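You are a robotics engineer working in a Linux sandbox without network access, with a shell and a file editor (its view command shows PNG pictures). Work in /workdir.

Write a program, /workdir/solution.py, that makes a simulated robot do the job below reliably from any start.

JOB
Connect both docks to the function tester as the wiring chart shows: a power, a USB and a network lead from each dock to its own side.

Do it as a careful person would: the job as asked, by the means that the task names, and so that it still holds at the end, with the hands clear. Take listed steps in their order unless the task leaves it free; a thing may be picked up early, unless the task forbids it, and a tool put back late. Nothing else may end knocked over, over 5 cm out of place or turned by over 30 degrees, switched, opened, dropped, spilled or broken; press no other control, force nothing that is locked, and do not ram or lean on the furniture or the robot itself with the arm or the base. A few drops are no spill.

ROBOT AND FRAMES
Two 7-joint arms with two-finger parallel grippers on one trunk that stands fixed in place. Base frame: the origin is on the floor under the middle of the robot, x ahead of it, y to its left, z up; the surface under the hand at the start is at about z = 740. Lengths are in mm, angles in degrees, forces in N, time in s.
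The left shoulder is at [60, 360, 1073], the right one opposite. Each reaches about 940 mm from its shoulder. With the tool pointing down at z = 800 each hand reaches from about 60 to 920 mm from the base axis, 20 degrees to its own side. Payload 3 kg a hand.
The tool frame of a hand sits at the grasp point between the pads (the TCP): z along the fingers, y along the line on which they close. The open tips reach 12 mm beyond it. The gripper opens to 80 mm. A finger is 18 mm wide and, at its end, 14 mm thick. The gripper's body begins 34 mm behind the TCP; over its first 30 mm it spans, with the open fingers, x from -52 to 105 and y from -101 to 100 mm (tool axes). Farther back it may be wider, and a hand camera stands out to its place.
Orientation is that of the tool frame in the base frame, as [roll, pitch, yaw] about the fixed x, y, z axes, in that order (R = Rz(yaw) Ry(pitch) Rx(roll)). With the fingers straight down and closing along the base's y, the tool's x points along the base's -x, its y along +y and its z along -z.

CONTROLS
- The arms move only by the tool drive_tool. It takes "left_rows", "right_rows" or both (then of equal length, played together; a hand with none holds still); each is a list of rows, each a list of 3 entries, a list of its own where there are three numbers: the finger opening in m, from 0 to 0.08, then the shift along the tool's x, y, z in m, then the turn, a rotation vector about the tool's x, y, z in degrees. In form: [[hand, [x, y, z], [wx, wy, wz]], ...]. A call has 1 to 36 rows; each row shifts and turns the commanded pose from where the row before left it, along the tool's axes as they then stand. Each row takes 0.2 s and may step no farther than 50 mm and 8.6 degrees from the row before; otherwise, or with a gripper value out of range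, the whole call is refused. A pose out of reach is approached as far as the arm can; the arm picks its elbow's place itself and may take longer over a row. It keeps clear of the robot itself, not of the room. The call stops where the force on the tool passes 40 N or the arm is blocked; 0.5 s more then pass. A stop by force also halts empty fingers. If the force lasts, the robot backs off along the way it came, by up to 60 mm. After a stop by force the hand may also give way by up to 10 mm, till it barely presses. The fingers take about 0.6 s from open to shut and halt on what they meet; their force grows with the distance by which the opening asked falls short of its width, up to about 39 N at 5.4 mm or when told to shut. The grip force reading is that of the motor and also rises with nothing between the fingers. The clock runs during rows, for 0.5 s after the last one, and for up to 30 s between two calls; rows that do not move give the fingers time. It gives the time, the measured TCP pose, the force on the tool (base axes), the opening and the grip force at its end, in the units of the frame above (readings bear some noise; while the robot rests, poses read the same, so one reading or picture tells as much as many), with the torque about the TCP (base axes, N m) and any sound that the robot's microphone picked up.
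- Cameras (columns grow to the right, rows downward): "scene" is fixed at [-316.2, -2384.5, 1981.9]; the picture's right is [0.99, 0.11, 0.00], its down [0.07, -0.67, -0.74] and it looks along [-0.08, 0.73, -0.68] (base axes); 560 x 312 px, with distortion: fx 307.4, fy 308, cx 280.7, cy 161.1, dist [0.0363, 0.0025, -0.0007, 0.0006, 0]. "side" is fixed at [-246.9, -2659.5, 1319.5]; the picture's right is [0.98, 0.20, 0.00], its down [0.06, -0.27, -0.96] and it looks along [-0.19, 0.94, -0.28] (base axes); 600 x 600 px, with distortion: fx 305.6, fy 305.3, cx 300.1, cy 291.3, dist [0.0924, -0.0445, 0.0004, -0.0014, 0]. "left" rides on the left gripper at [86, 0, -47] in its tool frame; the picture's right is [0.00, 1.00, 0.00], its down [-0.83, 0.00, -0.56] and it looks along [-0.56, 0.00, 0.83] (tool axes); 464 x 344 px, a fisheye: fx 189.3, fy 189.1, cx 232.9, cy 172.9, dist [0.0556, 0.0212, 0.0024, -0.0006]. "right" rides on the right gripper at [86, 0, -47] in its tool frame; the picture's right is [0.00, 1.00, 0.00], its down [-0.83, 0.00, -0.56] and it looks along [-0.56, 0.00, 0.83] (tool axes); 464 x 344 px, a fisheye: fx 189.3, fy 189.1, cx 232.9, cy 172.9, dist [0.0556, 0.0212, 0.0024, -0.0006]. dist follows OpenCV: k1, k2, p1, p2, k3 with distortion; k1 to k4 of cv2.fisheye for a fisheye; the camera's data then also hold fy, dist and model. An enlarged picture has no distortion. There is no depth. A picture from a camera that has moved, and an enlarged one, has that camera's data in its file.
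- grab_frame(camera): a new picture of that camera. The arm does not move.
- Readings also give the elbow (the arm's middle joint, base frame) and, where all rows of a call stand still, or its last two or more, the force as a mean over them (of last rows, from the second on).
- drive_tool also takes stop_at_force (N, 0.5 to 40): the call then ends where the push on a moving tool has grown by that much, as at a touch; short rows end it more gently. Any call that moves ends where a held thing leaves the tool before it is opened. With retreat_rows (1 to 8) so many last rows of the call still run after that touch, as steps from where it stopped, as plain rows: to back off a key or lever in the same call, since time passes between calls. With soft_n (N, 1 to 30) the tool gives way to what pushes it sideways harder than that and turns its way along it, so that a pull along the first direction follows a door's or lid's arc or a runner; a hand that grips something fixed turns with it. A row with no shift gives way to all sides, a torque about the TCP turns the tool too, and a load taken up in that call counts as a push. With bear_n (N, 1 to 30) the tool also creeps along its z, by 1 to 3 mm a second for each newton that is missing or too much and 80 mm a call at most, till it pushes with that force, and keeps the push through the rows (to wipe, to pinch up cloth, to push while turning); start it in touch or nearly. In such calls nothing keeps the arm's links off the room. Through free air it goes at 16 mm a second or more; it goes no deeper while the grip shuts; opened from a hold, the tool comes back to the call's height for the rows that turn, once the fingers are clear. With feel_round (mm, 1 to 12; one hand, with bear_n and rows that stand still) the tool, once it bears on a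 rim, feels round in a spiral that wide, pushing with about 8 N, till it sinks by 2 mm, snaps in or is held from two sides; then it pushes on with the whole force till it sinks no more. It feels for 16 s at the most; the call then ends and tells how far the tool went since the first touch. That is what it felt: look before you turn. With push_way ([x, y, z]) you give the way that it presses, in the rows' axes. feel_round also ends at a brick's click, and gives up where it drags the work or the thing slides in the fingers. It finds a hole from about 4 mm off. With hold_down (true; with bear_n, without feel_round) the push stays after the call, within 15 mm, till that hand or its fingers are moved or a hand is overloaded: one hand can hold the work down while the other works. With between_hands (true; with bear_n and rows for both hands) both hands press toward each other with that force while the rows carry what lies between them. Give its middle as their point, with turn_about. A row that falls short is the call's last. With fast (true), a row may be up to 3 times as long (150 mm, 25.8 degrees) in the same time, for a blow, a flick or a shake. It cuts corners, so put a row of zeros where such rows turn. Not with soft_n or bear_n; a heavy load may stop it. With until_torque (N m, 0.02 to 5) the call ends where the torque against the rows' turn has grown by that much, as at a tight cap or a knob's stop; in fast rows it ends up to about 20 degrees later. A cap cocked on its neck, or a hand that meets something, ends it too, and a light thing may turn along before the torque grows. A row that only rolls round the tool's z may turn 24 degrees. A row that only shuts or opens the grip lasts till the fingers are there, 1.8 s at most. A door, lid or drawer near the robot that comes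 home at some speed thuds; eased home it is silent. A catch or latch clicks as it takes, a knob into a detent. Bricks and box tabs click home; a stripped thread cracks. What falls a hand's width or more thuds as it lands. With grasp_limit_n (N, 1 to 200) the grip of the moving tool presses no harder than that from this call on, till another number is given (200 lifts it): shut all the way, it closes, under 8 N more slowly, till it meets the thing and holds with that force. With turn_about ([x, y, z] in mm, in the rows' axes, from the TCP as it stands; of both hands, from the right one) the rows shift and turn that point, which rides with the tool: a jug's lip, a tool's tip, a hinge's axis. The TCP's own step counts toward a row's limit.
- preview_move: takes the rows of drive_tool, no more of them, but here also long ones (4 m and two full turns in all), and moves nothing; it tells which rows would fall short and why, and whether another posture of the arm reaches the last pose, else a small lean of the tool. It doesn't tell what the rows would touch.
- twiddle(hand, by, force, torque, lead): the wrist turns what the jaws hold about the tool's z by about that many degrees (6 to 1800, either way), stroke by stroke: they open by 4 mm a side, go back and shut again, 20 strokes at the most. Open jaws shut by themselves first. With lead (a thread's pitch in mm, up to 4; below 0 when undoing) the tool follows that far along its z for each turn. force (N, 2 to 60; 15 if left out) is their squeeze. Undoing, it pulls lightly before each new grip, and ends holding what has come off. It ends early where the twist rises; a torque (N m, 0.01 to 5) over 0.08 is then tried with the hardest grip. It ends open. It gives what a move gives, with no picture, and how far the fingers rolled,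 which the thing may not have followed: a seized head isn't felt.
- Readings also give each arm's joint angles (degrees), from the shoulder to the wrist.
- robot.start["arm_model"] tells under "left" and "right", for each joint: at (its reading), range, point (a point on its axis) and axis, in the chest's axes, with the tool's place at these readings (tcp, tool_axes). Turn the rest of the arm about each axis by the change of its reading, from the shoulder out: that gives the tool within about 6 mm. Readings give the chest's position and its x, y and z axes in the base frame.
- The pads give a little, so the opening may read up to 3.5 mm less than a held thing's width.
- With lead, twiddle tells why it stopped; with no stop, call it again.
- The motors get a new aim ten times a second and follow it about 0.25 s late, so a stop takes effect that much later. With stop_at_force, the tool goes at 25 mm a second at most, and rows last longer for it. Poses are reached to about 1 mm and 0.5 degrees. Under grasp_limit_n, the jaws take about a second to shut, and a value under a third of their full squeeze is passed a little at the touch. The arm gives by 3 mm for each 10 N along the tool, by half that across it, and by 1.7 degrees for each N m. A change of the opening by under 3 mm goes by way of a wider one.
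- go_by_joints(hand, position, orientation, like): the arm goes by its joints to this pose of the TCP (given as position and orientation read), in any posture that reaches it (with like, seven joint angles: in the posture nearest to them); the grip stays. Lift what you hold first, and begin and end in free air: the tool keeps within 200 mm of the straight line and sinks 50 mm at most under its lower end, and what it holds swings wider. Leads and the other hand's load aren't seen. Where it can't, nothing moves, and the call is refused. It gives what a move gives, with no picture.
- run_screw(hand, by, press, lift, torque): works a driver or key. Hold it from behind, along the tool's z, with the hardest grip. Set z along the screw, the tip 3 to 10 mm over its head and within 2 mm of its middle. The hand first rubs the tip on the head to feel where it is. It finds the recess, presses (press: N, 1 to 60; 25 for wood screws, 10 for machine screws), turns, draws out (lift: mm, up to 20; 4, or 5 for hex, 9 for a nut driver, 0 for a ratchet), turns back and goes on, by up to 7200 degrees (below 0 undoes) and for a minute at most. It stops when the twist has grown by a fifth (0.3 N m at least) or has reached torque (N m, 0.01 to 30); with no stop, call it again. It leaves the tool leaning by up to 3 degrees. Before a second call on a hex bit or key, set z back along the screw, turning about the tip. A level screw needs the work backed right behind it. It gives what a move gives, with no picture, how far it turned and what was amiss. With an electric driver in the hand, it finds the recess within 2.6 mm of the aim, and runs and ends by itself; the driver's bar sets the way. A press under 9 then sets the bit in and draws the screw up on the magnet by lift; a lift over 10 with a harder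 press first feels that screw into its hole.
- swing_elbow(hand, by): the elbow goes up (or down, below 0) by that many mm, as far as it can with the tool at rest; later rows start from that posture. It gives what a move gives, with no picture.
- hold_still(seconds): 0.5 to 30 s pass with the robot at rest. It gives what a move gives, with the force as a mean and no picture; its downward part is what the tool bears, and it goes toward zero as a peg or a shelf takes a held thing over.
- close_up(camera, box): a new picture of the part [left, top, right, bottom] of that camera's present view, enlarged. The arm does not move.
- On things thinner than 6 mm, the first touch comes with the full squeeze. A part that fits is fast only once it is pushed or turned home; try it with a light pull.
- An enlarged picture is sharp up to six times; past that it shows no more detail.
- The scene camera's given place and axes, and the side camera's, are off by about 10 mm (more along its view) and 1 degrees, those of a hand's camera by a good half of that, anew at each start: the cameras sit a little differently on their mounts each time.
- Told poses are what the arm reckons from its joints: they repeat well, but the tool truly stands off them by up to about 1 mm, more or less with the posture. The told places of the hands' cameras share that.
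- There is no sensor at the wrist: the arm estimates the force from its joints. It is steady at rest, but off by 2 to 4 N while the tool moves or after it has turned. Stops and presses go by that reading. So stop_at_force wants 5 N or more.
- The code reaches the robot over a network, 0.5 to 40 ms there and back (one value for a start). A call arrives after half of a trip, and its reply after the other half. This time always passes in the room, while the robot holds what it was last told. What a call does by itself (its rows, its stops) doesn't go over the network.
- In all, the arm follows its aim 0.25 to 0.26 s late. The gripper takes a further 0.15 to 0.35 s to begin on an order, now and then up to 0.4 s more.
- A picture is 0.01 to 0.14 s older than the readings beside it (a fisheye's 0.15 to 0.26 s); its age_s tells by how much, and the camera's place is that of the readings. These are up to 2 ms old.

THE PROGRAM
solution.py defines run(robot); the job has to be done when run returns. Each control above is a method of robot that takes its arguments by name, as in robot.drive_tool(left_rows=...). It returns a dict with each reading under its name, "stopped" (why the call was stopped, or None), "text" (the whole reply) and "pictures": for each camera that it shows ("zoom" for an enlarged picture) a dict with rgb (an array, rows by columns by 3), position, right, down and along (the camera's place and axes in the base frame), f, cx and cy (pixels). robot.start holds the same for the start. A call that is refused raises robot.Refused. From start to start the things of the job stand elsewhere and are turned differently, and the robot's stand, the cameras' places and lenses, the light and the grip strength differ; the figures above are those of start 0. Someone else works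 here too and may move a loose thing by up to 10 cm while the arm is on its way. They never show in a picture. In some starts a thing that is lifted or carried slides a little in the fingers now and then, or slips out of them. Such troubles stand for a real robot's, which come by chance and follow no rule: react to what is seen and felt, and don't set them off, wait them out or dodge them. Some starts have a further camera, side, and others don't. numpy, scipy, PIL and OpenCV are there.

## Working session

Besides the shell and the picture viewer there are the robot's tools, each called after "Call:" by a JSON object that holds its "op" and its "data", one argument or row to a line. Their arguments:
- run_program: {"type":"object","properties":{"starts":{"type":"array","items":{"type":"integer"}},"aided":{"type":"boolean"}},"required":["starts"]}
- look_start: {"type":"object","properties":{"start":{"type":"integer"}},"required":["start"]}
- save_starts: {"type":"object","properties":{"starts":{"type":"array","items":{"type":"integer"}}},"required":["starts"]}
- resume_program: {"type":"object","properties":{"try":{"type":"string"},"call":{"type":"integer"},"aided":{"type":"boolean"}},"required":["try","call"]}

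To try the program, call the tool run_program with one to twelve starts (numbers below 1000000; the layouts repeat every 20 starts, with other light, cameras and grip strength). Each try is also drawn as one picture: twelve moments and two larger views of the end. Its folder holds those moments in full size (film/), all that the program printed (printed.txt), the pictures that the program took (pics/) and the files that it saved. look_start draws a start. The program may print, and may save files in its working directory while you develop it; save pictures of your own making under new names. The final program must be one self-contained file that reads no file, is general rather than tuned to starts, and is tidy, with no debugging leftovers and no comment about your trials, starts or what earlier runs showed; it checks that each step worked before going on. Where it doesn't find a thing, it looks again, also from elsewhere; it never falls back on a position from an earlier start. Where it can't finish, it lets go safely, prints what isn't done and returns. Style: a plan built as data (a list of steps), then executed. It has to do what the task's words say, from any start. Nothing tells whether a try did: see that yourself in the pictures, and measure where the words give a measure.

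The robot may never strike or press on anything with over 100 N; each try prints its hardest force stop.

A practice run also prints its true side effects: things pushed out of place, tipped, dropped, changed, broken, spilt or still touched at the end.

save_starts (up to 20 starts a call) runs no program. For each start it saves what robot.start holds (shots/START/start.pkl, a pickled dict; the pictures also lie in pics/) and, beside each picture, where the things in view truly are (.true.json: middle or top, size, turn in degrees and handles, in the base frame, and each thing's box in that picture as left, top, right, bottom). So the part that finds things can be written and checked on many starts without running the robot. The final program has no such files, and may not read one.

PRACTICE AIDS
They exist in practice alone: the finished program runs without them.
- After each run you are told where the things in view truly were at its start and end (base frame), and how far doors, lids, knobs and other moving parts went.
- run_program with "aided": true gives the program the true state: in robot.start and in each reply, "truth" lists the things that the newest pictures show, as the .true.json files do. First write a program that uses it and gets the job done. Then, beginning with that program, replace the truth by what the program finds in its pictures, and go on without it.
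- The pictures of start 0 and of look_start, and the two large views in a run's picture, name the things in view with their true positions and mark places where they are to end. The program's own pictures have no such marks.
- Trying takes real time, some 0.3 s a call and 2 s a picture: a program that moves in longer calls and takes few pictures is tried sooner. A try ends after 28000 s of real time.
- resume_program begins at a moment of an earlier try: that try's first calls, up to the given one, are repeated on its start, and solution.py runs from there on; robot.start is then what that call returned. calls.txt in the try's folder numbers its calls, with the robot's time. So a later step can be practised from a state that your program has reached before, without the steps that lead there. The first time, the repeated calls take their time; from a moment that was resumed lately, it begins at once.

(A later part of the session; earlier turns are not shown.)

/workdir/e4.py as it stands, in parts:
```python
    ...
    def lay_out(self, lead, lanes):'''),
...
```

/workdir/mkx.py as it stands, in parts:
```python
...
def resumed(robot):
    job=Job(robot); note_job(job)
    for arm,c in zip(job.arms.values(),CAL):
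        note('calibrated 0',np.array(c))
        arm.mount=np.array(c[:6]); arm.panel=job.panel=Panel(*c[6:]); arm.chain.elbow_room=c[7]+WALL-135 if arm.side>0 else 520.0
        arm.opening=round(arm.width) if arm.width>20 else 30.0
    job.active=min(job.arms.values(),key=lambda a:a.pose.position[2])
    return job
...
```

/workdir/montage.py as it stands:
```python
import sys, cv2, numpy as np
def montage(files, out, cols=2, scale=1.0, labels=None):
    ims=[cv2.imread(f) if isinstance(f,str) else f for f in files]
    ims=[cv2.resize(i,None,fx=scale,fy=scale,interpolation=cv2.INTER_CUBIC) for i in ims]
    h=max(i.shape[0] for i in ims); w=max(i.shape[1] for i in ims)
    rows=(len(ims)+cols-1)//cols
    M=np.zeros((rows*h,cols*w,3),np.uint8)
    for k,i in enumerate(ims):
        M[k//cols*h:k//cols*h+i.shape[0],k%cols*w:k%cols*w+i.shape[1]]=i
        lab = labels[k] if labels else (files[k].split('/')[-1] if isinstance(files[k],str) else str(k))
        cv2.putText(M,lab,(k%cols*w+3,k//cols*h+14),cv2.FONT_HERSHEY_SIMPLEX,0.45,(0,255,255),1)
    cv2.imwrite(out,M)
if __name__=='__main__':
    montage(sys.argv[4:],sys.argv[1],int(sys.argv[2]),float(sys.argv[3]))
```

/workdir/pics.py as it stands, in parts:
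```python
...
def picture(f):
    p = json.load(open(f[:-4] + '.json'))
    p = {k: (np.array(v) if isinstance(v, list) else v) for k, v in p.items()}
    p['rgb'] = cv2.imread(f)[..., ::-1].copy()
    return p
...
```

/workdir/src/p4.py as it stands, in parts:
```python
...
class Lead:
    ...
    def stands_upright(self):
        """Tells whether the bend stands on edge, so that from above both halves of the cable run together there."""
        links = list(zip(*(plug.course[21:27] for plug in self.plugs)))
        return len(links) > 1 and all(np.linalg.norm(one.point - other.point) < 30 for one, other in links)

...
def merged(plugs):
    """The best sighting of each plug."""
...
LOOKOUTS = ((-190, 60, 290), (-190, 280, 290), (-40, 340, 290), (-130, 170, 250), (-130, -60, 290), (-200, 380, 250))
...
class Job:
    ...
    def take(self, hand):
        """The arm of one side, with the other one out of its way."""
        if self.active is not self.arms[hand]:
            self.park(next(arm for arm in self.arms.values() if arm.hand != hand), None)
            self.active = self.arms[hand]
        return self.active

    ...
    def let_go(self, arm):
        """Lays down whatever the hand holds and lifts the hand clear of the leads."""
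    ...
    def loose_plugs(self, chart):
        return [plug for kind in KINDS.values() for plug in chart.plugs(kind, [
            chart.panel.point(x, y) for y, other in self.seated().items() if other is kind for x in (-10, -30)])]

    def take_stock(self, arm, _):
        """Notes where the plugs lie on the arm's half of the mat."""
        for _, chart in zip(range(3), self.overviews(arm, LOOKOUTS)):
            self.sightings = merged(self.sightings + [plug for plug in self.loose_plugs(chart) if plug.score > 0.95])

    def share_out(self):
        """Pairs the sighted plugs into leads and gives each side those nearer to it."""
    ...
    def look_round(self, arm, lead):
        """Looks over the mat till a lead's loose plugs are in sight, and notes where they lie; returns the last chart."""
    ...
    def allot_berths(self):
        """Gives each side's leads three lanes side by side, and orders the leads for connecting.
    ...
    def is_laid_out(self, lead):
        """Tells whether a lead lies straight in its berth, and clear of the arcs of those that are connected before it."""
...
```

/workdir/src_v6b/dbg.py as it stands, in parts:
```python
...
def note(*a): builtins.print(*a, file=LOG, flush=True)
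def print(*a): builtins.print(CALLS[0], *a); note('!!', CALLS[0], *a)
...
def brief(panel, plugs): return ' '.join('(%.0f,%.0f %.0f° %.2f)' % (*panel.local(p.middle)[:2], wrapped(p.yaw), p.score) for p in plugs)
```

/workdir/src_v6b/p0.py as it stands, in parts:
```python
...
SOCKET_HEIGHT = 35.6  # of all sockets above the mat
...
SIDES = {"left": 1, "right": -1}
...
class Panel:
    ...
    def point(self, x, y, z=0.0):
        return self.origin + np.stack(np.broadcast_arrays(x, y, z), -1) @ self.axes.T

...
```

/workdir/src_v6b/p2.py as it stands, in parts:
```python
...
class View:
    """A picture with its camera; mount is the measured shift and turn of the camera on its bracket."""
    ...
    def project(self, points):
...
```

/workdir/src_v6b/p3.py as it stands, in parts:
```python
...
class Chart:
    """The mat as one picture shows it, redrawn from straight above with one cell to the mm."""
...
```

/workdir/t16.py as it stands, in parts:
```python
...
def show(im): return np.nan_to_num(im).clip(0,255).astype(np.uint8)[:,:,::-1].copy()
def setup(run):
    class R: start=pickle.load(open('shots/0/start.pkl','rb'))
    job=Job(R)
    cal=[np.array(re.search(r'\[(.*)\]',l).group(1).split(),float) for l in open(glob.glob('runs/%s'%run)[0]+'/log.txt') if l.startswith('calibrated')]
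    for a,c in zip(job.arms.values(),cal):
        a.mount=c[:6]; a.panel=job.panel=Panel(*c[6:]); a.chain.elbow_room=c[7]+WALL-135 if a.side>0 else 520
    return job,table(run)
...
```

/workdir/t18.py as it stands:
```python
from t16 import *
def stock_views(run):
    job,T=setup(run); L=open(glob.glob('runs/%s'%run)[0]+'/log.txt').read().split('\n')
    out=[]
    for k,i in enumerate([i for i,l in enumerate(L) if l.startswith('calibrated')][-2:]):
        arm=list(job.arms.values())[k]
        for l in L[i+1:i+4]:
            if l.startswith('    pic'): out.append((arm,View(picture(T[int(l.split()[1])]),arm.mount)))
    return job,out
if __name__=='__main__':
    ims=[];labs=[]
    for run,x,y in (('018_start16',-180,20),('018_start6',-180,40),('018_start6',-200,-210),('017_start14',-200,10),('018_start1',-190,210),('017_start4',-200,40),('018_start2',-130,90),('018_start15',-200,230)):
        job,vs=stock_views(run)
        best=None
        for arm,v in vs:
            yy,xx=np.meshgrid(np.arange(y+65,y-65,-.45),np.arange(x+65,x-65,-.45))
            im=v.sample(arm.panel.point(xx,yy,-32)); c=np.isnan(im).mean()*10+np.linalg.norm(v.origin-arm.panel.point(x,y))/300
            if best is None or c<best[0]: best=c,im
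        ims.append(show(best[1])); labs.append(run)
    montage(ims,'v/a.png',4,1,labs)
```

```bash
cd /workdir && sed -n 420,830p src/p4.py
```

```text
            spin = turn("z", place.yaw - plug.yaw)
            goal = Pose(place.middle + spin @ (grasp.pose.position - plug.middle), spin @ grasp.pose.rotation)
            above = shifted(goal, 55 * UP)
            if self.room(arm, goal, 30) > 4 and arm.panel.local(goal.position)[0] > -270 and arm.reaches(goal, above):
                note("  lay down at", brief(arm.panel, [place]))
                self.carry(arm, above)
                lead.plugs[index] = place
                return self.let_go(arm)
        raise Trouble("there is no open place for the plug")

    def move_plug(self, arm, lead, choices):
        """Moves a plug over the mat, by its body or else by its cable; choices are (index, chart, wished place)."""
        grasps = [(self.best_grasp(arm, lead, chart, lead.plugs[index], False), index, wish) for index, chart, wish in choices]
        grasp, index, wish = min(grasps, key=lambda choice: choice[0].cost if choice[0] else np.inf)
        if grasp is None:
            raise Trouble("the %s cannot be gripped safely" % lead)
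        x, y, _ = arm.panel.local(lead.plugs[index].middle)
        note("  move", lead, brief(arm.panel, [lead.plugs[index]]), "by", grasp.thickness, "at", np.linalg.norm((grasp.pose.position - lead.plugs[index].middle)[:2]).round())
        self.pick_up(arm, lead, index, grasp)
        if grasp.thickness == CABLE and x > -60 and abs(y) < 280:  # out from under the sockets
            arm.slide(arm.aim.position - 25 * arm.panel.inward + 8 * UP, step=5, stop_at_force=8)
        self.lay_down(arm, lead, index, grasp, self.places_near(lead, index, wish))
        lead.failed.clear()

    # ------------------------------------------------------------ sorting the leads out

    def berth_near(self, lead, x, y, arcs):
        """The nearest lane, further ahead and further out, where plugs are handy and not under the given leads' arcs."""
        def plugs(lane):
            return [lead.unseen_plug(self.panel, lane.y + half, lane.x + error) for half in (-38, 38) for error in (-8, 8)]

        for ahead in range(x, -44, 5):
            lane = Lane(ahead, lead.side * y)
            while any(arc.covers(self.panel, plug) > 0 for arc in arcs for plug in plugs(lane)):
                lane = Lane(ahead, lane.y + 5 * lead.side)
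            if all(self.is_handy(self.arms[lead.hand], plug.middle) for plug in plugs(lane)[::2]):
                break
        return lane

    def allot_berths(self):
        """Gives each side's leads three lanes side by side, and orders the leads for connecting.

        The middle one is connected first; no lead's arc then covers the plugs of another.
        """
        order = []
        for hand in ("right", "left"):
            inner, between, outer = sorted((lead for lead in self.leads if lead.hand == hand),
                                           key=lambda lead: lead.side * self.panel.local(lead.front())[1])
            for lead, x, y, arcs in ((between, -100, 154, []), (outer, -100, 254, [between]), (inner, -155, 54, [])):
                lead.berth = self.berth_near(lead, x, y, arcs)
                order.append(lead)
                note("berth", lead, lead.berth)
        self.leads = order

    def is_laid_out(self, lead):
        """Tells whether a lead lies straight in its berth, and clear of the arcs of those that are connected before it."""
        self.ranked(lead)
        arcs = self.leads[:self.leads.index(lead)]
        for plug, side in zip(lead.plugs, (-1, 1)):
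            outward = side * (self.panel.local(outline(plug)[:24])[:, 1] - lead.berth.y)
            if (outward.min() < 0 or outward.max() > 52 or abs(wrapped(plug.yaw - self.panel.yaw)) > 32
                    or any(arc.covers(self.panel, plug) > 3 for arc in arcs)
                    or not self.is_handy(self.arms[lead.hand], plug.middle)):
                return False
        return apart(*lead.plugs) > 30 and not lead.stands_upright()

    def next_lead(self):
        """Which lead to move now and the lanes for it, best first; None when all are in their berths.

        A lead on top goes first, and waits in a spare lane if others are in its berth.
        """
        astray, moves = [lead for lead in self.leads if lead.handled < 6 and not self.is_laid_out(lead)], []
        for lead in self.leads:
            others = [other for other in self.leads if other is not lead]
            waiting = [other for other in astray if other is not lead]
            in_the_way = any(lead.lies_on(other) or lead.blocks(self.panel, other.berth) for other in waiting)
            if lead.handled >= 6 or not (in_the_way or lead in astray):
                continue
            taken = lead not in astray or any(other.blocks(self.panel, lead.berth) for other in others)
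            lanes = sorted([(8 * taken, lead.berth)] + [
                (6 - 4 * in_the_way + abs(lane.y - lead.berth.y) / 500 + 0.01 * abs(lane.x + 50), lane) for lane in SPARE_LANES
                if not any(other.blocks(self.panel, lane) for other in others)
                and all(abs(lane.y - other.berth.y) > 84 for other in waiting)])
            effort = 4 * any(other.lies_on(lead) for other in others) + lead.handled + (lead.hand != self.active.hand) / 3
            moves.append((effort + lanes[0][0], lead, [lane for _, lane in lanes]))
        return min(moves, key=lambda move: move[0])[1:] if moves else None

    def middle_grips(self, lead, chart):
        """Places near the middle of a cable where it can be gripped alone: cost, link and opening, the best first."""
        grips = []
        for plug in lead.plugs:
            under, foreign = self.hindrances(chart, plug, plug.course[MIDDLE - 12:])
            for number in range(MIDDLE - 6, min(MIDDLE + 1, len(plug.course) - 3)):
                point, yaw, _ = link = plug.course[number]
                askew = abs(np.cos(np.radians(yaw - bearing(lead.front() - point))))
                cost, opening = min((6 * chart.beside(under, point, yaw, opening / 2, opening / 2 + 16) + (18 - opening) / 10
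                                     + 80 * chart.beside(foreign, point, yaw, 1, opening / 2), opening) for opening in (18, 13, 9))
                if min(near.shown for near in plug.course[number - 2:number + 3]) > HIDDEN:
                    grips.append((cost + (MIDDLE - number) / 3 + 20 * max(0, askew - 0.75), link, opening))
        return sorted((grip for grip in grips if grip[0] < min(0.5 + 1.5 * lead.handled, 5)), key=lambda grip: grip[0])

    def lifts(self, lead, chart):
        """The ways to lift a lead by its middle till it hangs free, the best first."""
        found = []
        for (cost, link, opening), arm, tilt, half_turn in product(self.middle_grips(lead, chart)[:8], self.arms.values(),
                                                                   LEANS, (0, 180)):
            grip = self.down_at(link.point, tool_axes(link.yaw + half_turn, tilt))
            ahead = (lead.front() - grip.position) * (1, 1, 0)
            way = [shifted(grip, 200 * np.sin(angle) * UP + (1 - np.cos(angle)) * ahead) for angle in np.radians((15, 40, 65))]
            cost += abs(tilt) / 50 + 0.7 * (arm.hand != lead.hand) + lead.misses(grip, opening)
            found.append(Lift(Grasp(cost, grip, opening, CABLE), arm, way + [shifted(grip, ahead + ALOFT * UP)],
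                              turn("z", self.panel.yaw - bearing(ahead)) @ grip.rotation))
        return [lift for lift in sorted(found, key=lambda lift: lift.grasp.cost)
                if self.is_open(lift.arm, [lift.grasp.pose] + lift.way)]

    def is_open(self, arm, way):
        """Tells whether a hand that holds a cable can go a way up from the mat."""
        return arm.reaches(*way) and self.is_clear(arm, way, 18, 8)

    def way_down(self, lead, lift, lane):
        """The poses that lay a hanging lead down taut in a lane; None if it could not be laid or fetched there."""
        end = self.down_at(self.panel.point(lane.x - LEG, lane.y), lift.rotation)
        drag = 40 if abs(lane.y) > 320 else np.clip(-55 - lane.x, 10, 40)
        way = [shifted(end, (HANG + drag) * self.panel.inward + ALOFT * UP)]
        way += [shifted(end, HANG * np.cos(angle) * UP + (HANG * (1 - np.sin(angle)) + drag * (1 - angle / 1.5))
                        * self.panel.inward) for angle in np.radians((0, 17, 34, 51, 68, 84))]
        fetch = [shifted(end, self.panel.axes @ (-12, aside, 0)) for aside in (-15, 15) if lane != lead.berth]
        return way if self.is_open(lift.arm, way[::-1]) and lift.arm.reaches(*fetch) else None

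    def seek_lane(self, lead, lift, lanes):
        """Takes a hanging lead to the first lane that it finds free, or else to the first one; returns it and the way down."""
        arm, charts = lift.arm, []
        for lane in lanes:
            way = not any(chart.is_taken(lane, lead.kind) for chart in charts) and self.way_down(lead, lift, lane)
            if way:
                middle = arm.panel.point(lane.x - 70, lane.y, -SOCKET_HEIGHT)
                arm.travel(way[0])
                arm.settle()
                charts.append(Chart(arm.panel, arm.look_at(middle + corners((-120, 120), 240, 0)), middle, 160))
                if not charts[-1].is_taken(lane, lead.kind):
                    return lane, way
                note("  taken", lane)
        return lanes[0], self.way_down(lead, lift, lanes[0])

    def draw_forward(self, arm, lead, lane):
        """Pulls a lead by its plugs ahead and toward a lane, so that its middle comes onto the mat or out from among others."""
        places = self.ranked(lead)
        x, y, _ = places.mean(0)
        aside = np.clip(lane.y - y, -50, 50) * (abs(lane.y - y) < 120)
        for index in np.argsort(places[:, 0] - places[:, 1] * aside / 50):
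            wish = (np.clip(x + 45, -85, -50), y + aside + (index - 0.5) * SPAN)
            if np.linalg.norm(self.ranked(lead)[index, :2] - wish) > 15:
                self.move_plug(arm, lead, [(index, self.examine(arm, lead, index), wish)])
                self.look_round(arm, lead)

    def topple(self, lead):
        """Pushes an upright bend over, toward the plug of its upper half, which looks the thicker."""
        lower, upper = sorted(lead.plugs, key=lambda plug: np.median([link.shown for link in plug.course[8:20]]))
        spot = lower.course[22].point
        across = heading(bearing(lead.front() - spot) + 90)
        across *= np.sign(across @ (upper.middle - lower.middle))
        for hand, yaw, tilt in product(sorted(SIDES, key=lambda hand: hand != lead.hand), (0, 45, -45, 90, -90), LEANS):
            rotation = tool_axes(self.panel.yaw + yaw, tilt)
            start, end = (shifted(self.down_at(spot + way * across, rotation), 7 * UP) for way in (-36, 40))
            if self.is_open(self.arms[hand], [shifted(start, 70 * UP), start, end]):
                arm = self.take(hand)
                note("  topple", hand, yaw, tilt, across, [np.median([link.shown for link in plug.course[8:20]]) for plug in (lower, upper)])
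                arm.grip(4.0)
                self.fly(arm, shifted(start, 70 * UP))
                if not arm.slide(start.position, step=5, stop_at_force=8):
                    arm.slide(end.position, step=5, stop_at_force=8)
                self.let_go(arm)
                return self.look_round(self.take(lead.hand), lead)
        raise Trouble("the bend of the %s is out of reach" % lead)

    def lay_out(self, lead, lanes):
        """Moves a lead into one of the lanes, or at least nearer to being lifted."""
        lead.handled += 1
        chart = self.look_round(self.take(lead.hand), lead)
        if lead.stands_upright():
            return self.topple(lead)
        lifts = self.lifts(lead, chart)
        lane, lift = next((pair for pair in product(lanes[:12], lifts[:24]) if self.way_down(lead, *pair[::-1])), (None, None))
        if lift is None:
            return self.draw_forward(self.active, lead, lanes[0])
        arm = self.take(lift.arm.hand)
        note("  lift", lead, arm.hand, "at", arm.panel.local(lift.grasp.pose.position)[:2].round(), "to", lane)
        self.seize(arm, lead, lift.grasp)
        if arm.slide(lift.way[0].position, step=5, stop_at_force=10):
            raise Trouble("the lead is caught" if arm.is_loaded() else "the lead slipped from the fingers")
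        arm.travel(*lift.way[1:])
        lane, way = self.seek_lane(lead, lift, lanes[lanes.index(lane):])
        arm.travel(*way)
        if not arm.is_loaded():
            raise Trouble("the lead slipped from the fingers")
        lead.plugs = [lead.unseen_plug(self.panel, lane.y + half, lane.x) for half in (-SPAN / 2, SPAN / 2)]
        lead.failed.clear()
        self.let_go(arm)
        self.look_round(self.take(lead.hand), lead)

    def sort_out(self, *_):
        """Lays every lead out in its berth, and takes stock anew after whatever may have dragged other leads along."""
        while True:
            if not self.sightings:
                for hand in sorted(SIDES, key=lambda hand: hand != self.active.hand):
                    self.take_stock(self.take(hand), None)
                self.share_out()
            move = self.next_lead()
            if move is None:
                return
            known, self.sightings = self.sightings, []
            covered = any(other.lies_on(move[0]) for other in self.leads if other is not move[0])
            note("lay out", move[0], move[1][:2], "covered" * covered)
            self.lay_out(*move)
            if not covered:
                self.sightings = known

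    # ------------------------------------------------------------ plugging in

    def home_pose(self, arm, kind, socket, height, pitch=0.0):
        """Where the hand is when a plug is seated that it holds with this height of the tip and this pitch."""
        tip = np.array([HOLD_BACK + kind.body[0] / 2 + kind.nose[0], 0.0, height])
        offset = arm.panel.axes @ turn("y", pitch) @ tip
        return Pose(arm.panel.point(kind.nose[0], socket) - offset, tool_axes(arm.panel.yaw, TILT - pitch))

    def line_up(self, arm, kind, socket, height):
        """Brings the held plug before its socket, measures how it sits in the fingers and returns the home pose."""
        home, inward, shots = self.home_pose(arm, kind, socket, height), arm.panel.inward, []
        for back, rise in ((45, 27), (24, 14), (15, 0)):
            pose = shifted(home, rise * UP - (kind.nose[0] + back) * inward)
            if not shots:
                self.carry(arm, pose)
            elif arm.slide(pose.position, step=5, rest=1, stop_at_force=12):
                raise Trouble("the way to the socket is blocked")
            frame = arm.pose.position + (corners((-12, 20), 26, 30) + (height - 2) * UP) @ held_frame(arm.pose).T
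            shots.append((arm.look_at(frame), arm.pose))
        if not arm.holds(kind.body[1]):
            raise Trouble("the plug has slipped in the fingers")
        height, pitch = measure_held(shots, kind, height) or (height, 0.0)
        for left_over in (2.0, 4.0, 6.0):
            home = self.home_pose(arm, kind, socket, height, pitch - np.clip(pitch, -left_over, left_over))
            if abs(pitch) < 12 and clearance(arm.panel, FIXTURES, home, kind.body[1]) > 1:
                return home
        raise Trouble("the plug sits askew in the fingers")

    def push_home(self, arm, kind, home):
        """Pushes the held plug into the socket, feeling for it if need be; tells whether it snapped in."""
        inward, snaps = arm.panel.inward, arm.snaps
        arm.slide(home.position - (kind.nose[0] + 5) * inward, home.rotation, step=3, rest=1, stop_at_force=10)
        arm.slide(home.position + 4 * inward, step=0.8, rest=1, stop_at_force=12)
        note("  push:", (arm.panel.local(arm.pose.position) - arm.panel.local(home.position)).round(1), arm.snaps > snaps, arm.force)
        if arm.snaps == snaps:
            arm.bear(inward, 13, feel_round=4)
            note("  feel:", (arm.panel.local(arm.pose.position) - arm.panel.local(home.position)).round(1), arm.snaps > snaps, arm.force)
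        if arm.snaps > snaps or (home.position - arm.pose.position) @ inward < kind.nose[0] - 3:
            arm.bear(inward, 17)
            note("  bear:", (arm.panel.local(arm.pose.position) - arm.panel.local(home.position)).round(1), arm.snaps > snaps, arm.force)
        return arm.snaps > snaps

    def release(self, arm, kind):
        """Takes the push off a seated plug, opens and lifts the hand away."""
        arm.slide(arm.pose.position - 0.3 * arm.panel.inward, rest=1)
        arm.grip(kind.body[1] + 5)
        arm.slide(arm.aim.position + 55 * UP - 12 * arm.panel.inward, step=8)

    def insert(self, arm, kind, socket):
        height = kind.body[2] / 2 - min(arm.pose.position[2] - arm.panel.mat_z, TIP + 6)
        for _ in range(2):
            if self.push_home(arm, kind, self.line_up(arm, kind, socket, height)):
                return
            arm.slide(arm.pose.position - 22 * arm.panel.inward, step=3)
        raise Trouble("the plug did not snap in")

    def next_moves(self, lead):
        """Which plug may go into which socket now, best first; a plug never passes its mate, or the cable would kink."""
        places, sockets = self.ranked(lead)[:, 1], sorted(lead.empty)
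        if len(sockets) == 1:
            return [(0, sockets[0])]
        passing = (sockets[0] - places[1], places[0] - sockets[1])
        indices = sorted((index for index in (0, 1) if lead.plugs[index].score), key=passing.__getitem__)
        return [(index, sockets[index]) for index in indices if index == indices[0] or passing[index] < -30]

    def plug_in(self, arm, lead):
        """Plugs one end of a lead in, or moves it to where it can be picked up for that."""
        kind, awkward = lead.kind, []
        for index, socket in self.next_moves(lead):
            chart = self.examine(arm, lead, index)
            plug = lead.plugs[index]
            x, y, _ = self.panel.local(plug.middle)
            wish = (np.clip(x, -170, -115), y + np.clip(socket - y, -30, 30))
            tries = sum(np.linalg.norm(old.pose.position - plug.middle) < 30 for old in lead.failed)
            grasp = self.best_grasp(arm, lead, chart, plug, True) if tries < 2 else None
            note(" plug", brief(arm.panel, [plug]), "->", socket, grasp and round(grasp.cost, 1))
            if grasp:
                break
            awkward.append((index, chart, wish))
        else:
            return self.move_plug(arm, lead, awkward)
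        self.pick_up(arm, lead, index, grasp)
        try:
            self.insert(arm, kind, socket)
        except Trouble:
            if arm.is_loaded():
                self.lay_down(arm, lead, index, grasp, self.places_near(lead, index, wish))
            raise
        lead.empty.remove(socket)
        lead.plugs.pop(index)
        lead.failed.clear()
        self.release(arm, kind)

    def connect(self, arm, lead):
        """Plugs both ends of a lead in; before that it moves any lead away that has strayed under its arc."""
        while lead.empty:
            lead.handled += 1
            if lead.handled > 28:
                raise Trouble("no way was found to plug it in")
            self.look_round(arm, lead)
            strays = [other for other in self.leads if other is not lead and len(other.empty) == 2
                      and any(lead.covers(self.panel, plug) > 6 for plug in other.plugs)]
            strays = [other for other in strays if other.handled < 8]
            if strays and len(lead.empty) == 2:
                self.lay_out(strays[0], [strays[0].berth])
            else:
                self.plug_in(arm, lead)
            self.take(lead.hand)

    # ------------------------------------------------------------ checking

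    def reseat(self, arm, kind, socket, gap):
        """Grips a plug in its socket and pushes it home; tells whether there was one."""
        hold = shifted(self.home_pose(arm, kind, socket, kind.body[2] / 2 - TIP - 1), -gap * arm.panel.inward)
        arm.grip(kind.body[1] + 6)
        self.fly(arm, shifted(hold, 45 * UP - 10 * arm.panel.inward))
        arm.slide(hold.position, step=3, rest=1, stop_at_force=8)
        arm.grip(0.0)
        there = arm.holds(kind.body[1])
        if there:
            arm.slide(hold.position + (gap + 3) * arm.panel.inward, step=0.8, rest=1, stop_at_force=12)
            arm.bear(arm.panel.inward, 17)
        self.release(arm, kind)
        return there

    def inspect(self, arm, _):
        """Looks at every plug of one side from above, and puts right what has come loose."""
        leads, gaps = [lead for lead in self.leads if lead.hand == arm.hand], {}
        for y in KINDS["USB"].sockets:
            middle = arm.panel.point(-8, arm.side * y)
            view = self.look_from(arm, [aimed(middle, 205, arm.panel.yaw, elevation, tilt) for elevation, tilt
                                        in ((90, -12), (90, 0), (86, 4), (84, 8))],
                                  middle + corners((-80, 10), 110, 0) @ arm.panel.axes.T)
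            if view is None:
                raise Trouble("the sockets cannot be seen from above")
            gaps.update({socket: seating_gap(view, arm.panel, kind, socket)
                         for socket, kind in self.seated().items() if abs(socket - arm.side * y) < 40})
        note("inspect", gaps)
        loose = [socket for socket, gap in gaps.items() if gap is None or gap > 0.8]
        if not loose and not any(lead.empty for lead in leads):
            return
        for lead in leads:
            for socket in set(loose) & set(lead.sockets):
                if not self.reseat(arm, lead.kind, socket, min(gaps[socket] or 0.0, lead.kind.nose[0])):
                    lead.empty.append(socket)
                    lead.plugs.append(lead.unseen_plug(arm.panel, socket))
            self.connect(arm, lead)
        raise Trouble("not every plug was seen in its seat")


# ---------------------------------------------------------------- the plan

def survey_plan():
    return [Step(action, hand, None, 3) for hand in SIDES for action in ("survey", "take_stock")]


def wiring_plan(job):
    plan = [Step("sort_out", job.active.hand, None, 20)]
    for hand in ("right", "left"):
        plan += [Step("connect", hand, lead, 12) for lead in job.leads if lead.hand == hand]
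        plan += [Step("inspect", hand, None, 5)]
    return plan + [Step("inspect", "right", None, 5), Step("park", "right", None, 3)]


def execute(job, plan):
    """Carries out the steps, letting go safely after each failed try; returns the steps that never worked."""
    undone = []
    for step in plan:
        for _ in range(step.tries):
            try:
                getattr(job, step.action)(job.take(step.hand), step.lead)
                break
            except Trouble as trouble:
                print("%s %s: %s" % (step.action, step.lead or step.hand, trouble))
            try:
                job.let_go(job.active)
            except Trouble as trouble:
                print("letting go: %s" % trouble)
        else:
            undone.append(step)
    return undone


def run(robot):
    job = Job(robot)
    note_job(job)
    undone = execute(job, survey_plan())
    if all(arm.panel for arm in job.arms.values()):
        job.share_out()
        job.allot_berths()
        undone = execute(job, wiring_plan(job))
    remarks = ["the %s is not plugged in" % lead for lead in job.leads if lead.empty]
    remarks += ["%s %s" % (step.action, step.hand) for step in undone if step.lead is None]
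    print("Not done: " + "; ".join(remarks) if remarks else "All six leads are plugged in.")
```

```bash
cd /workdir && cat t19.py | head -60; cat mkx.py; cat pics.py; ls runs/028_start33 runs/028_start33/pics | head -50
```

```text
from t18 import *
def note(*a): pass
import t16; t16.note=note
def stock(run):
    job,vs=stock_views(run); charts=[]
    for k,(arm,v) in enumerate(vs):
        x,y,_=LOOKOUTS[k%3]
        c=Chart(arm.panel,v,arm.panel.point(x+60,arm.side*y,-SOCKET_HEIGHT),220); charts.append(c)
        job.sightings=merged(job.sightings+[p for p in job.loose_plugs(c) if p.score>0.95])
    job.share_out(); return job,charts
def mosaic(job,charts,s=1.3):
    yy,xx=np.meshgrid(np.arange(400,-400,-s),np.arange(70,-310,-s)); pts=job.panel.point(xx,yy,7-SOCKET_HEIGHT)
    im=np.zeros(pts.shape); best=np.full(xx.shape,1e9)
    for c in charts:
        a=c.view.sample(pts); d=np.linalg.norm(pts-c.view.origin,axis=-1)+1e10*np.isnan(a[...,0]); m=d<best; im[m]=a[m]; best[m]=d[m]
    px=lambda p:(int(round((400-job.panel.local(p)[1])/s)),int(round((70-job.panel.local(p)[0])/s)))
    return show(im),px
if __name__=='__main__':
    ims=[];labs=[]
    for run in sys.argv[1:]:
        job,charts=stock(run); im,px=mosaic(job,charts)
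        print(run,[len(p.course) for l in job.leads for p in l.plugs])
        for l in job.leads:
            for p in l.plugs:
                for k in p.course: cv2.circle(im,px(k.point),1,(255,0,255) if k.shown>.5 else (0,0,0),-1)
        for a,b in combinations(job.leads,2):
            c=[[(int(i),'+' if t else '-',float(m),float(h)) for i,t,m,h in crossings(p,q)] for p in a.plugs for q in b.plugs]
            if any(c): print('   ',a,'/',b,' | '.join(' '.join('%d%s(%.1f,%.1f)'%x for x in cc) for cc in c))
        ims.append(im); labs.append(run)
    montage(ims,'v/a.png',2,1,labs)
"""python3 mkx.py RUN experiment.py : solution.py = program + dbg + calibration of RUN + experiment"""
import sys,re
log=open('runs/%s/log.txt'%sys.argv[1]).read()
cal=[[float(v) for v in m.split()] for m in re.findall(r'calibrated \d+ \[(.*?)\]',log)]
src=''.join(open('src/%s.py'%n).read() for n in 'p0 p1 p2 p3 p4 dbg'.split())
src+='''
CAL=%r
def resumed(robot):
    job=Job(robot); note_job(job)
    for arm,c in zip(job.arms.values(),CAL):
        note('calibrated 0',np.array(c))
        arm.mount=np.array(c[:6]); arm.panel=job.panel=Panel(*c[6:]); arm.chain.elbow_room=c[7]+WALL-135 if arm.side>0 else 520.0
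        arm.opening=round(arm.width) if arm.width>20 else 30.0
    job.active=min(job.arms.values(),key=lambda a:a.pose.position[2])
    return job
'''%cal+open(sys.argv[2]).read()
src=src.replace('self.lens = (robot.start["pictures"][hand], self.pose)','self.lens = (robot.start["pictures"].get(hand) or robot.grab_frame(camera=hand)["pictures"][hand], self.pose)')
open('solution.py','w').write(src); compile(src,'solution.py','exec')
"""python3 pics.py RUN cols scale call... : montage of the zoom pictures taken at those calls (a-b for ranges)"""
import sys, glob, os, json, cv2, numpy as np
from montage import montage
def table(run):
    D = glob.glob('runs/%s' % run)[0]
    calls = [int(l.split()[1]) for l in open(D + '/log.txt') if l.startswith('    pic')]
    files = sorted(glob.glob(D + '/pics/*_zoom.png'), key=lambda f: int(os.path.basename(f).split('_')[0]))
    return dict(zip(calls, files[len(files) - len(calls):]))
def picture(f):
    p = json.load(open(f[:-4] + '.json'))
    p = {k: (np.array(v) if isinstance(v, list) else v) for k, v in p.items()}
    p['rgb'] = cv2.imread(f)[..., ::-1].copy()
    return p
if __name__ == '__main__':
    T = table(sys.argv[1]); want = []
    for a in sys.argv[4:]:
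        lo, hi = (a.split('-') * 2)[:2] if '-' in a else (a, a)
        want += [c for c in T if int(lo) <= c <= int(hi)]
    ims = []
    for c in want:
        im = cv2.imread(T[c]); s = float(sys.argv[3]) * 448 / max(im.shape[:2])
        ims.append(cv2.resize(im, None, fx=s, fy=s, interpolation=cv2.INTER_AREA if s < 1 else cv2.INTER_CUBIC))
    montage(ims, 'v/a.png', int(sys.argv[2]), 1, [str(c) for c in want])
runs/028_start33:
calls.txt
film
film.png
log.txt
pics
printed.txt
solution.py

runs/028_start33/pics:
342_zoom.json
342_zoom.png
343_left.json
343_left.png
344_right.json
344_right.png
348_zoom.json
348_zoom.png
352_zoom.json
352_zoom.png
356_zoom.json
356_zoom.png
368_zoom.json
368_zoom.png
372_zoom.json
372_zoom.png
376_zoom.json
376_zoom.png
```

```bash
cd /workdir && cat t18.py | head -40; cat t16.py | head -30
```

```text
from t16 import *
def stock_views(run):
    job,T=setup(run); L=open(glob.glob('runs/%s'%run)[0]+'/log.txt').read().split('\n')
    out=[]
    for k,i in enumerate([i for i,l in enumerate(L) if l.startswith('calibrated')][-2:]):
        arm=list(job.arms.values())[k]
        for l in L[i+1:i+4]:
            if l.startswith('    pic'): out.append((arm,View(picture(T[int(l.split()[1])]),arm.mount)))
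    return job,out
if __name__=='__main__':
    ims=[];labs=[]
    for run,x,y in (('018_start16',-180,20),('018_start6',-180,40),('018_start6',-200,-210),('017_start14',-200,10),('018_start1',-190,210),('017_start4',-200,40),('018_start2',-130,90),('018_start15',-200,230)):
        job,vs=stock_views(run)
        best=None
        for arm,v in vs:
            yy,xx=np.meshgrid(np.arange(y+65,y-65,-.45),np.arange(x+65,x-65,-.45))
            im=v.sample(arm.panel.point(xx,yy,-32)); c=np.isnan(im).mean()*10+np.linalg.norm(v.origin-arm.panel.point(x,y))/300
            if best is None or c<best[0]: best=c,im
        ims.append(show(best[1])); labs.append(run)
    montage(ims,'v/a.png',4,1,labs)
import pickle,time,sys
for f in ('p0','p1','p2','p3','p4'): exec(open(f'src/{f}.py').read())
np.set_printoptions(precision=2, suppress=True, linewidth=200)
def note_reply(*a): pass
def note(*a): print(*a)
def brief(panel, plugs): return ' '.join('(%.0f,%.0f %.0f° %.2f)' % (*panel.local(p.middle)[:2], wrapped(p.yaw), p.score) for p in plugs)
from pics import table, picture
from montage import montage
import glob,re
def show(im): return np.nan_to_num(im).clip(0,255).astype(np.uint8)[:,:,::-1].copy()
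def setup(run):
    class R: start=pickle.load(open('shots/0/start.pkl','rb'))
    job=Job(R)
    cal=[np.array(re.search(r'\[(.*)\]',l).group(1).split(),float) for l in open(glob.glob('runs/%s'%run)[0]+'/log.txt') if l.startswith('calibrated')]
    for a,c in zip(job.arms.values(),cal):
        a.mount=c[:6]; a.panel=job.panel=Panel(*c[6:]); a.chain.elbow_room=c[7]+WALL-135 if a.side>0 else 520
    return job,table(run)
def case(run,call,hand,name,xy,done):
    job,T=setup(run); arm=job.arms[hand]
    for l in job.leads:
        if l.hand[0]+l.kind.name[0] in done: l.empty=[]
    lead=[l for l in job.leads if l.hand==hand and l.kind.name==name][0]
    view=View(picture(T[call]),arm.mount); job.look_from=lambda *a: view
    lead.plugs=[Plug(lead.kind,arm.panel.point(*xy[:2],-30),xy[2],1)]
    chart=job.examine(arm,lead,0); plug=lead.plugs[0]
    im=show(view.rgb); print(run,call,brief(arm.panel,[plug]))
    for p,_ in chart.trace(plug): cv2.circle(im,tuple(int(v) for v in view.project(p)),2,(255,0,255),-1)
    for fp,col in ((True,(0,255,0)),(False,(255,128,0))):
        t0=time.time(); g=job.best_grasp(arm,lead,chart,plug,fp)
        print('   ',fp,g and (round(g.cost,1),round(g.opening),g.thickness,round(tool_yaw(g.pose.rotation))),'%.1fs'%(time.time()-t0))
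```

```bash
cd /workdir && cat > t26.py <<'E'
from t19 import *
def stock2(run):
    job,T=setup(run); charts=[]
    calls=sorted(T)[:6]
    for k,c in enumerate(calls):
        arm=list(job.arms.values())[k//3]; v=View(picture(T[c]),arm.mount)
        x,y,_=LOOKOUTS[k%3]
        ch=Chart(arm.panel,v,arm.panel.point(x+60,arm.side*y,-SOCKET_HEIGHT),220); charts.append(ch)
        job.sightings=merged(job.sightings+[p for p in job.loose_plugs(ch) if p.score>0.95])
    job.share_out(); return job,charts
if __name__=='__main__':
    job,charts=stock2(sys.argv[1])
    ims=[]
    for c in charts[:3]:
        im=show(c.view.rgb)
        for p in job.loose_plugs(c):
            if p.kind.name=='network':
                print(brief(job.panel,[p]),len(p.course))
                for n,k in enumerate(p.course): cv2.circle(im,tuple(int(v) for v in c.view.project(k.point)),1,(255,0,255) if n%5 else (0,0,255),-1)
        ims.append(im)
    montage(ims,'v/a.png',3,1,['a','b','c'])
    for l in job.leads:
        a,b=l.plugs
        print(l,[round(np.linalg.norm(x.point-y.point)) for x,y in zip(a.course,b.course)][10:36])
        if l.kind.name=='network' and l.hand=='left':
            for p in l.plugs: print([round(float(k.shown),1) for k in p.course])
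E
python3 t26.py 028_start33
```

```text
(-55,127 -18° 1.40) 32
(-41,194 6° 1.39) 32
(-188,205 -180° 0.83) 29
(-159,206 6° 0.82) 8
(-53,125 -24° 1.38) 28
(-40,191 12° 1.38) 30
(-125,159 0° 1.03) 12
(-156,161 -30° 0.92) 6
(-41,190 12° 1.36) 4
right power lead [60, 60, 60, 60, 59, 58, 57, 56, 56, 56, 56, 56, 56, 56, 54, 51, 46, 41, 34, 26, 17, 7, 3, 13, 22, 31]
right USB lead [68, 69, 69, 69, 68, 68, 67, 66, 65, 65]
right network lead [68, 67, 67, 67, 66, 66, 65, 65, 65, 65, 66, 66, 65, 64, 61, 57, 52, 45, 37, 28, 19, 9, 1, 11, 21, 31]
left power lead [50, 49, 49, 49, 49, 50, 51, 53, 54, 55, 56, 57, 57, 57, 54, 51, 47, 40, 34, 26, 17, 7, 3, 12, 22, 30]
left USB lead [46, 47, 47, 47, 47, 47, 47, 47, 48, 48, 49, 51, 52, 52, 52, 52, 49, 45, 38, 30, 22, 12, 2, 8, 18, 27]
left network lead [41, 41, 40, 40, 40, 40, 40, 40, 40, 40, 39, 38, 36, 34, 31, 28, 23, 17, 10, 1, 9, 19]
[1.4, 1.3, 1.3, 1.3, 1.3, 1.3, 1.3, 1.3, 1.3, 1.3, 1.2, 1.2, 1.2, 1.2, 1.2, 1.2, 1.2, 1.2, 1.2, 1.2, 1.2, 1.2, 1.2, 1.2, 1.2, 1.1, 1.1, 1.1, 1.0, 1.1, 1.1, 0.8]
[1.3, 1.3, 1.3, 1.2, 1.2, 1.2, 1.2, 1.2, 1.2, 1.2, 1.2, 1.3, 1.3, 1.3, 1.3, 1.3, 1.3, 1.4, 1.4, 1.4, 1.4, 1.4, 1.5, 1.5, 1.4, 1.4, 1.3, 1.3, 1.2, 1.1, 1.2, 0.7]
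```

View /workdir/v/a.png

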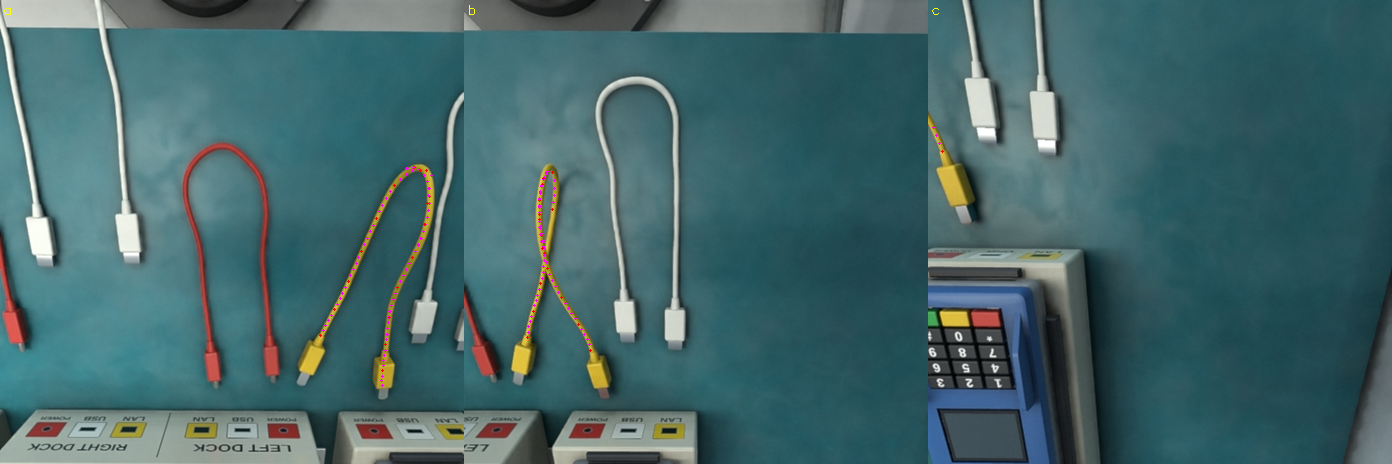

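```bash
cd /workdir && cat > src/x_top.py <<'E'
def run(robot):
    job = resumed(robot)
    job.let_go(job.active)
    for hand in SIDES: job.take_stock(job.take(hand), None)
    job.share_out(); job.allot_berths()
    for lead in job.leads:
        if lead.hand != 'left' or lead.kind.name != 'network': continue
        job.look_round(job.take(lead.hand), lead)
        note(lead, lead.stands_upright(), [len(p.course) for p in lead.plugs], [round(np.linalg.norm(x.point-y.point)) for x,y in zip(*(p.course for p in lead.plugs))])
        if lead.stands_upright():
            for k in range(3):
                if job.is_laid_out(lead): break
                try: job.lay_out(lead, [lead.berth])
                except Trouble as t: print(t); job.let_go(job.active)
E
python3 mkx.py 027_start33 src/x_top.py
```

```text
(no output)
```

Call:
{"op": "resume_program", "data": {
  "try": "027_start33",
  "call": 298
}}

```text
start 33: the program ran to its end; ended at 611 s after 96 calls; force stops 0; side effects: none; picture: runs/029_start33/film.png
truly, at the start (base frame, mm): power lead middle [478.0, 67.0, 743.0]; power plug middle [575.0, 103.0, 746.0], turned -83.0 degrees; power plug middle [581.0, 52.0, 746.0], turned -84.0 degrees; usb lead middle [372.0, 195.0, 742.0]; usb plug middle [473.0, 219.0, 744.0], turned -92.0 degrees; usb plug middle [471.0, 167.0, 744.0], turned -92.0 degrees; network lead middle [468.0, 120.0, 748.0]; network plug middle [543.0, 191.0, 747.0], turned -59.0 degrees; network plug middle [570.0, 146.0, 747.0], turned -59.0 degrees; power lead middle [380.0, -130.0, 743.0]; power plug middle [476.0, -91.0, 746.0], turned -83.0 degrees; power plug middle [483.0, -143.0, 746.0], turned -83.0 degrees; usb lead middle [443.0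, 2.0, 742.0]; usb plug middle [546.0, 10.0, 744.0], turned -98.0 degrees; usb plug middle [537.0, -41.0, 744.0], turned -101.0 degrees; network lead middle [516.0, -362.0, 743.0]
truly, at the end (base frame, mm): power lead middle [480.0, 68.0, 743.0]; power plug middle [578.0, 103.0, 746.0], turned -86.0 degrees; power plug middle [581.0, 52.0, 746.0], turned -84.0 degrees; usb lead middle [439.0, 252.0, 742.0]; usb plug middle [542.0, 272.0, 744.0], turned -92.0 degrees; usb plug middle [535.0, 230.0, 744.0], turned -89.0 degrees; network lead middle [424.0, 169.0, 745.0]; network plug middle [522.0, 201.0, 747.0], turned -89.0 degrees; network plug middle [527.0, 120.0, 747.0], turned -97.0 degrees; power lead middle [446.0, -143.0, 743.0]; power plug middle [546.0, -115.0, 746.0], turned -90.0 degrees; power plug middle [546.0, -171.0, 746.0], turned -86.0 degrees; usb lead middle [372.0, -44.0, 742.0]; usb plug middle [470.0, -10.0, 744.0], turned -90.0 degrees; usb plug middle [473.0, -79.0, 744.0], turned -92.0 degrees; network lead middle [430.0, -245.0, 743.0]
```

```bash
cd /workdir && tail -n +20 runs/029_start33/log.txt | cut -c1-250; python3 pics.py 029_start33 4 0.8 33-96
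```

```text
berth left network lead Lane(x=-100, y=154)
berth left USB lead Lane(x=-100, y=294)
berth left power lead Lane(x=-155, y=54)
    pic 42
== left network lead [32.0, 256.0] (-56,127 -18° 1.40) (-42,193 6° 1.40)
left network lead True [29, 30] [58, 55, 53, 50, 47, 44, 41, 38, 35, 32, 30, 28, 26, 25, 23, 22, 20, 19, 18, 17, 16, 15, 14, 13, 12, 11, 9, 7, 5]
    pic 45
== left network lead [32.0, 256.0] (-57,127 -18° 1.40) (-43,193 6° 1.40)
  topple left 0 0 [0.09 1.   0.  ] [np.float32(1.1902936), np.float32(1.3061286)]
    pic 57
== left network lead [32.0, 256.0] (-52,141 -18° 1.40) (-43,208 0° 1.40)
    pic 60
== left network lead [32.0, 256.0] (-52,141 -18° 1.40) (-44,208 0° 1.40)
  lift left network lead left at [-206.  202.] to Lane(x=-100, y=154)
  grasp: cost 0.4 open 18 yaw -82 z 0.3 width 2.8
    pic 76
    pic 94
== left network lead [32.0, 256.0] (-104,110 -6° 1.40) (-109,191 0° 1.40)
```

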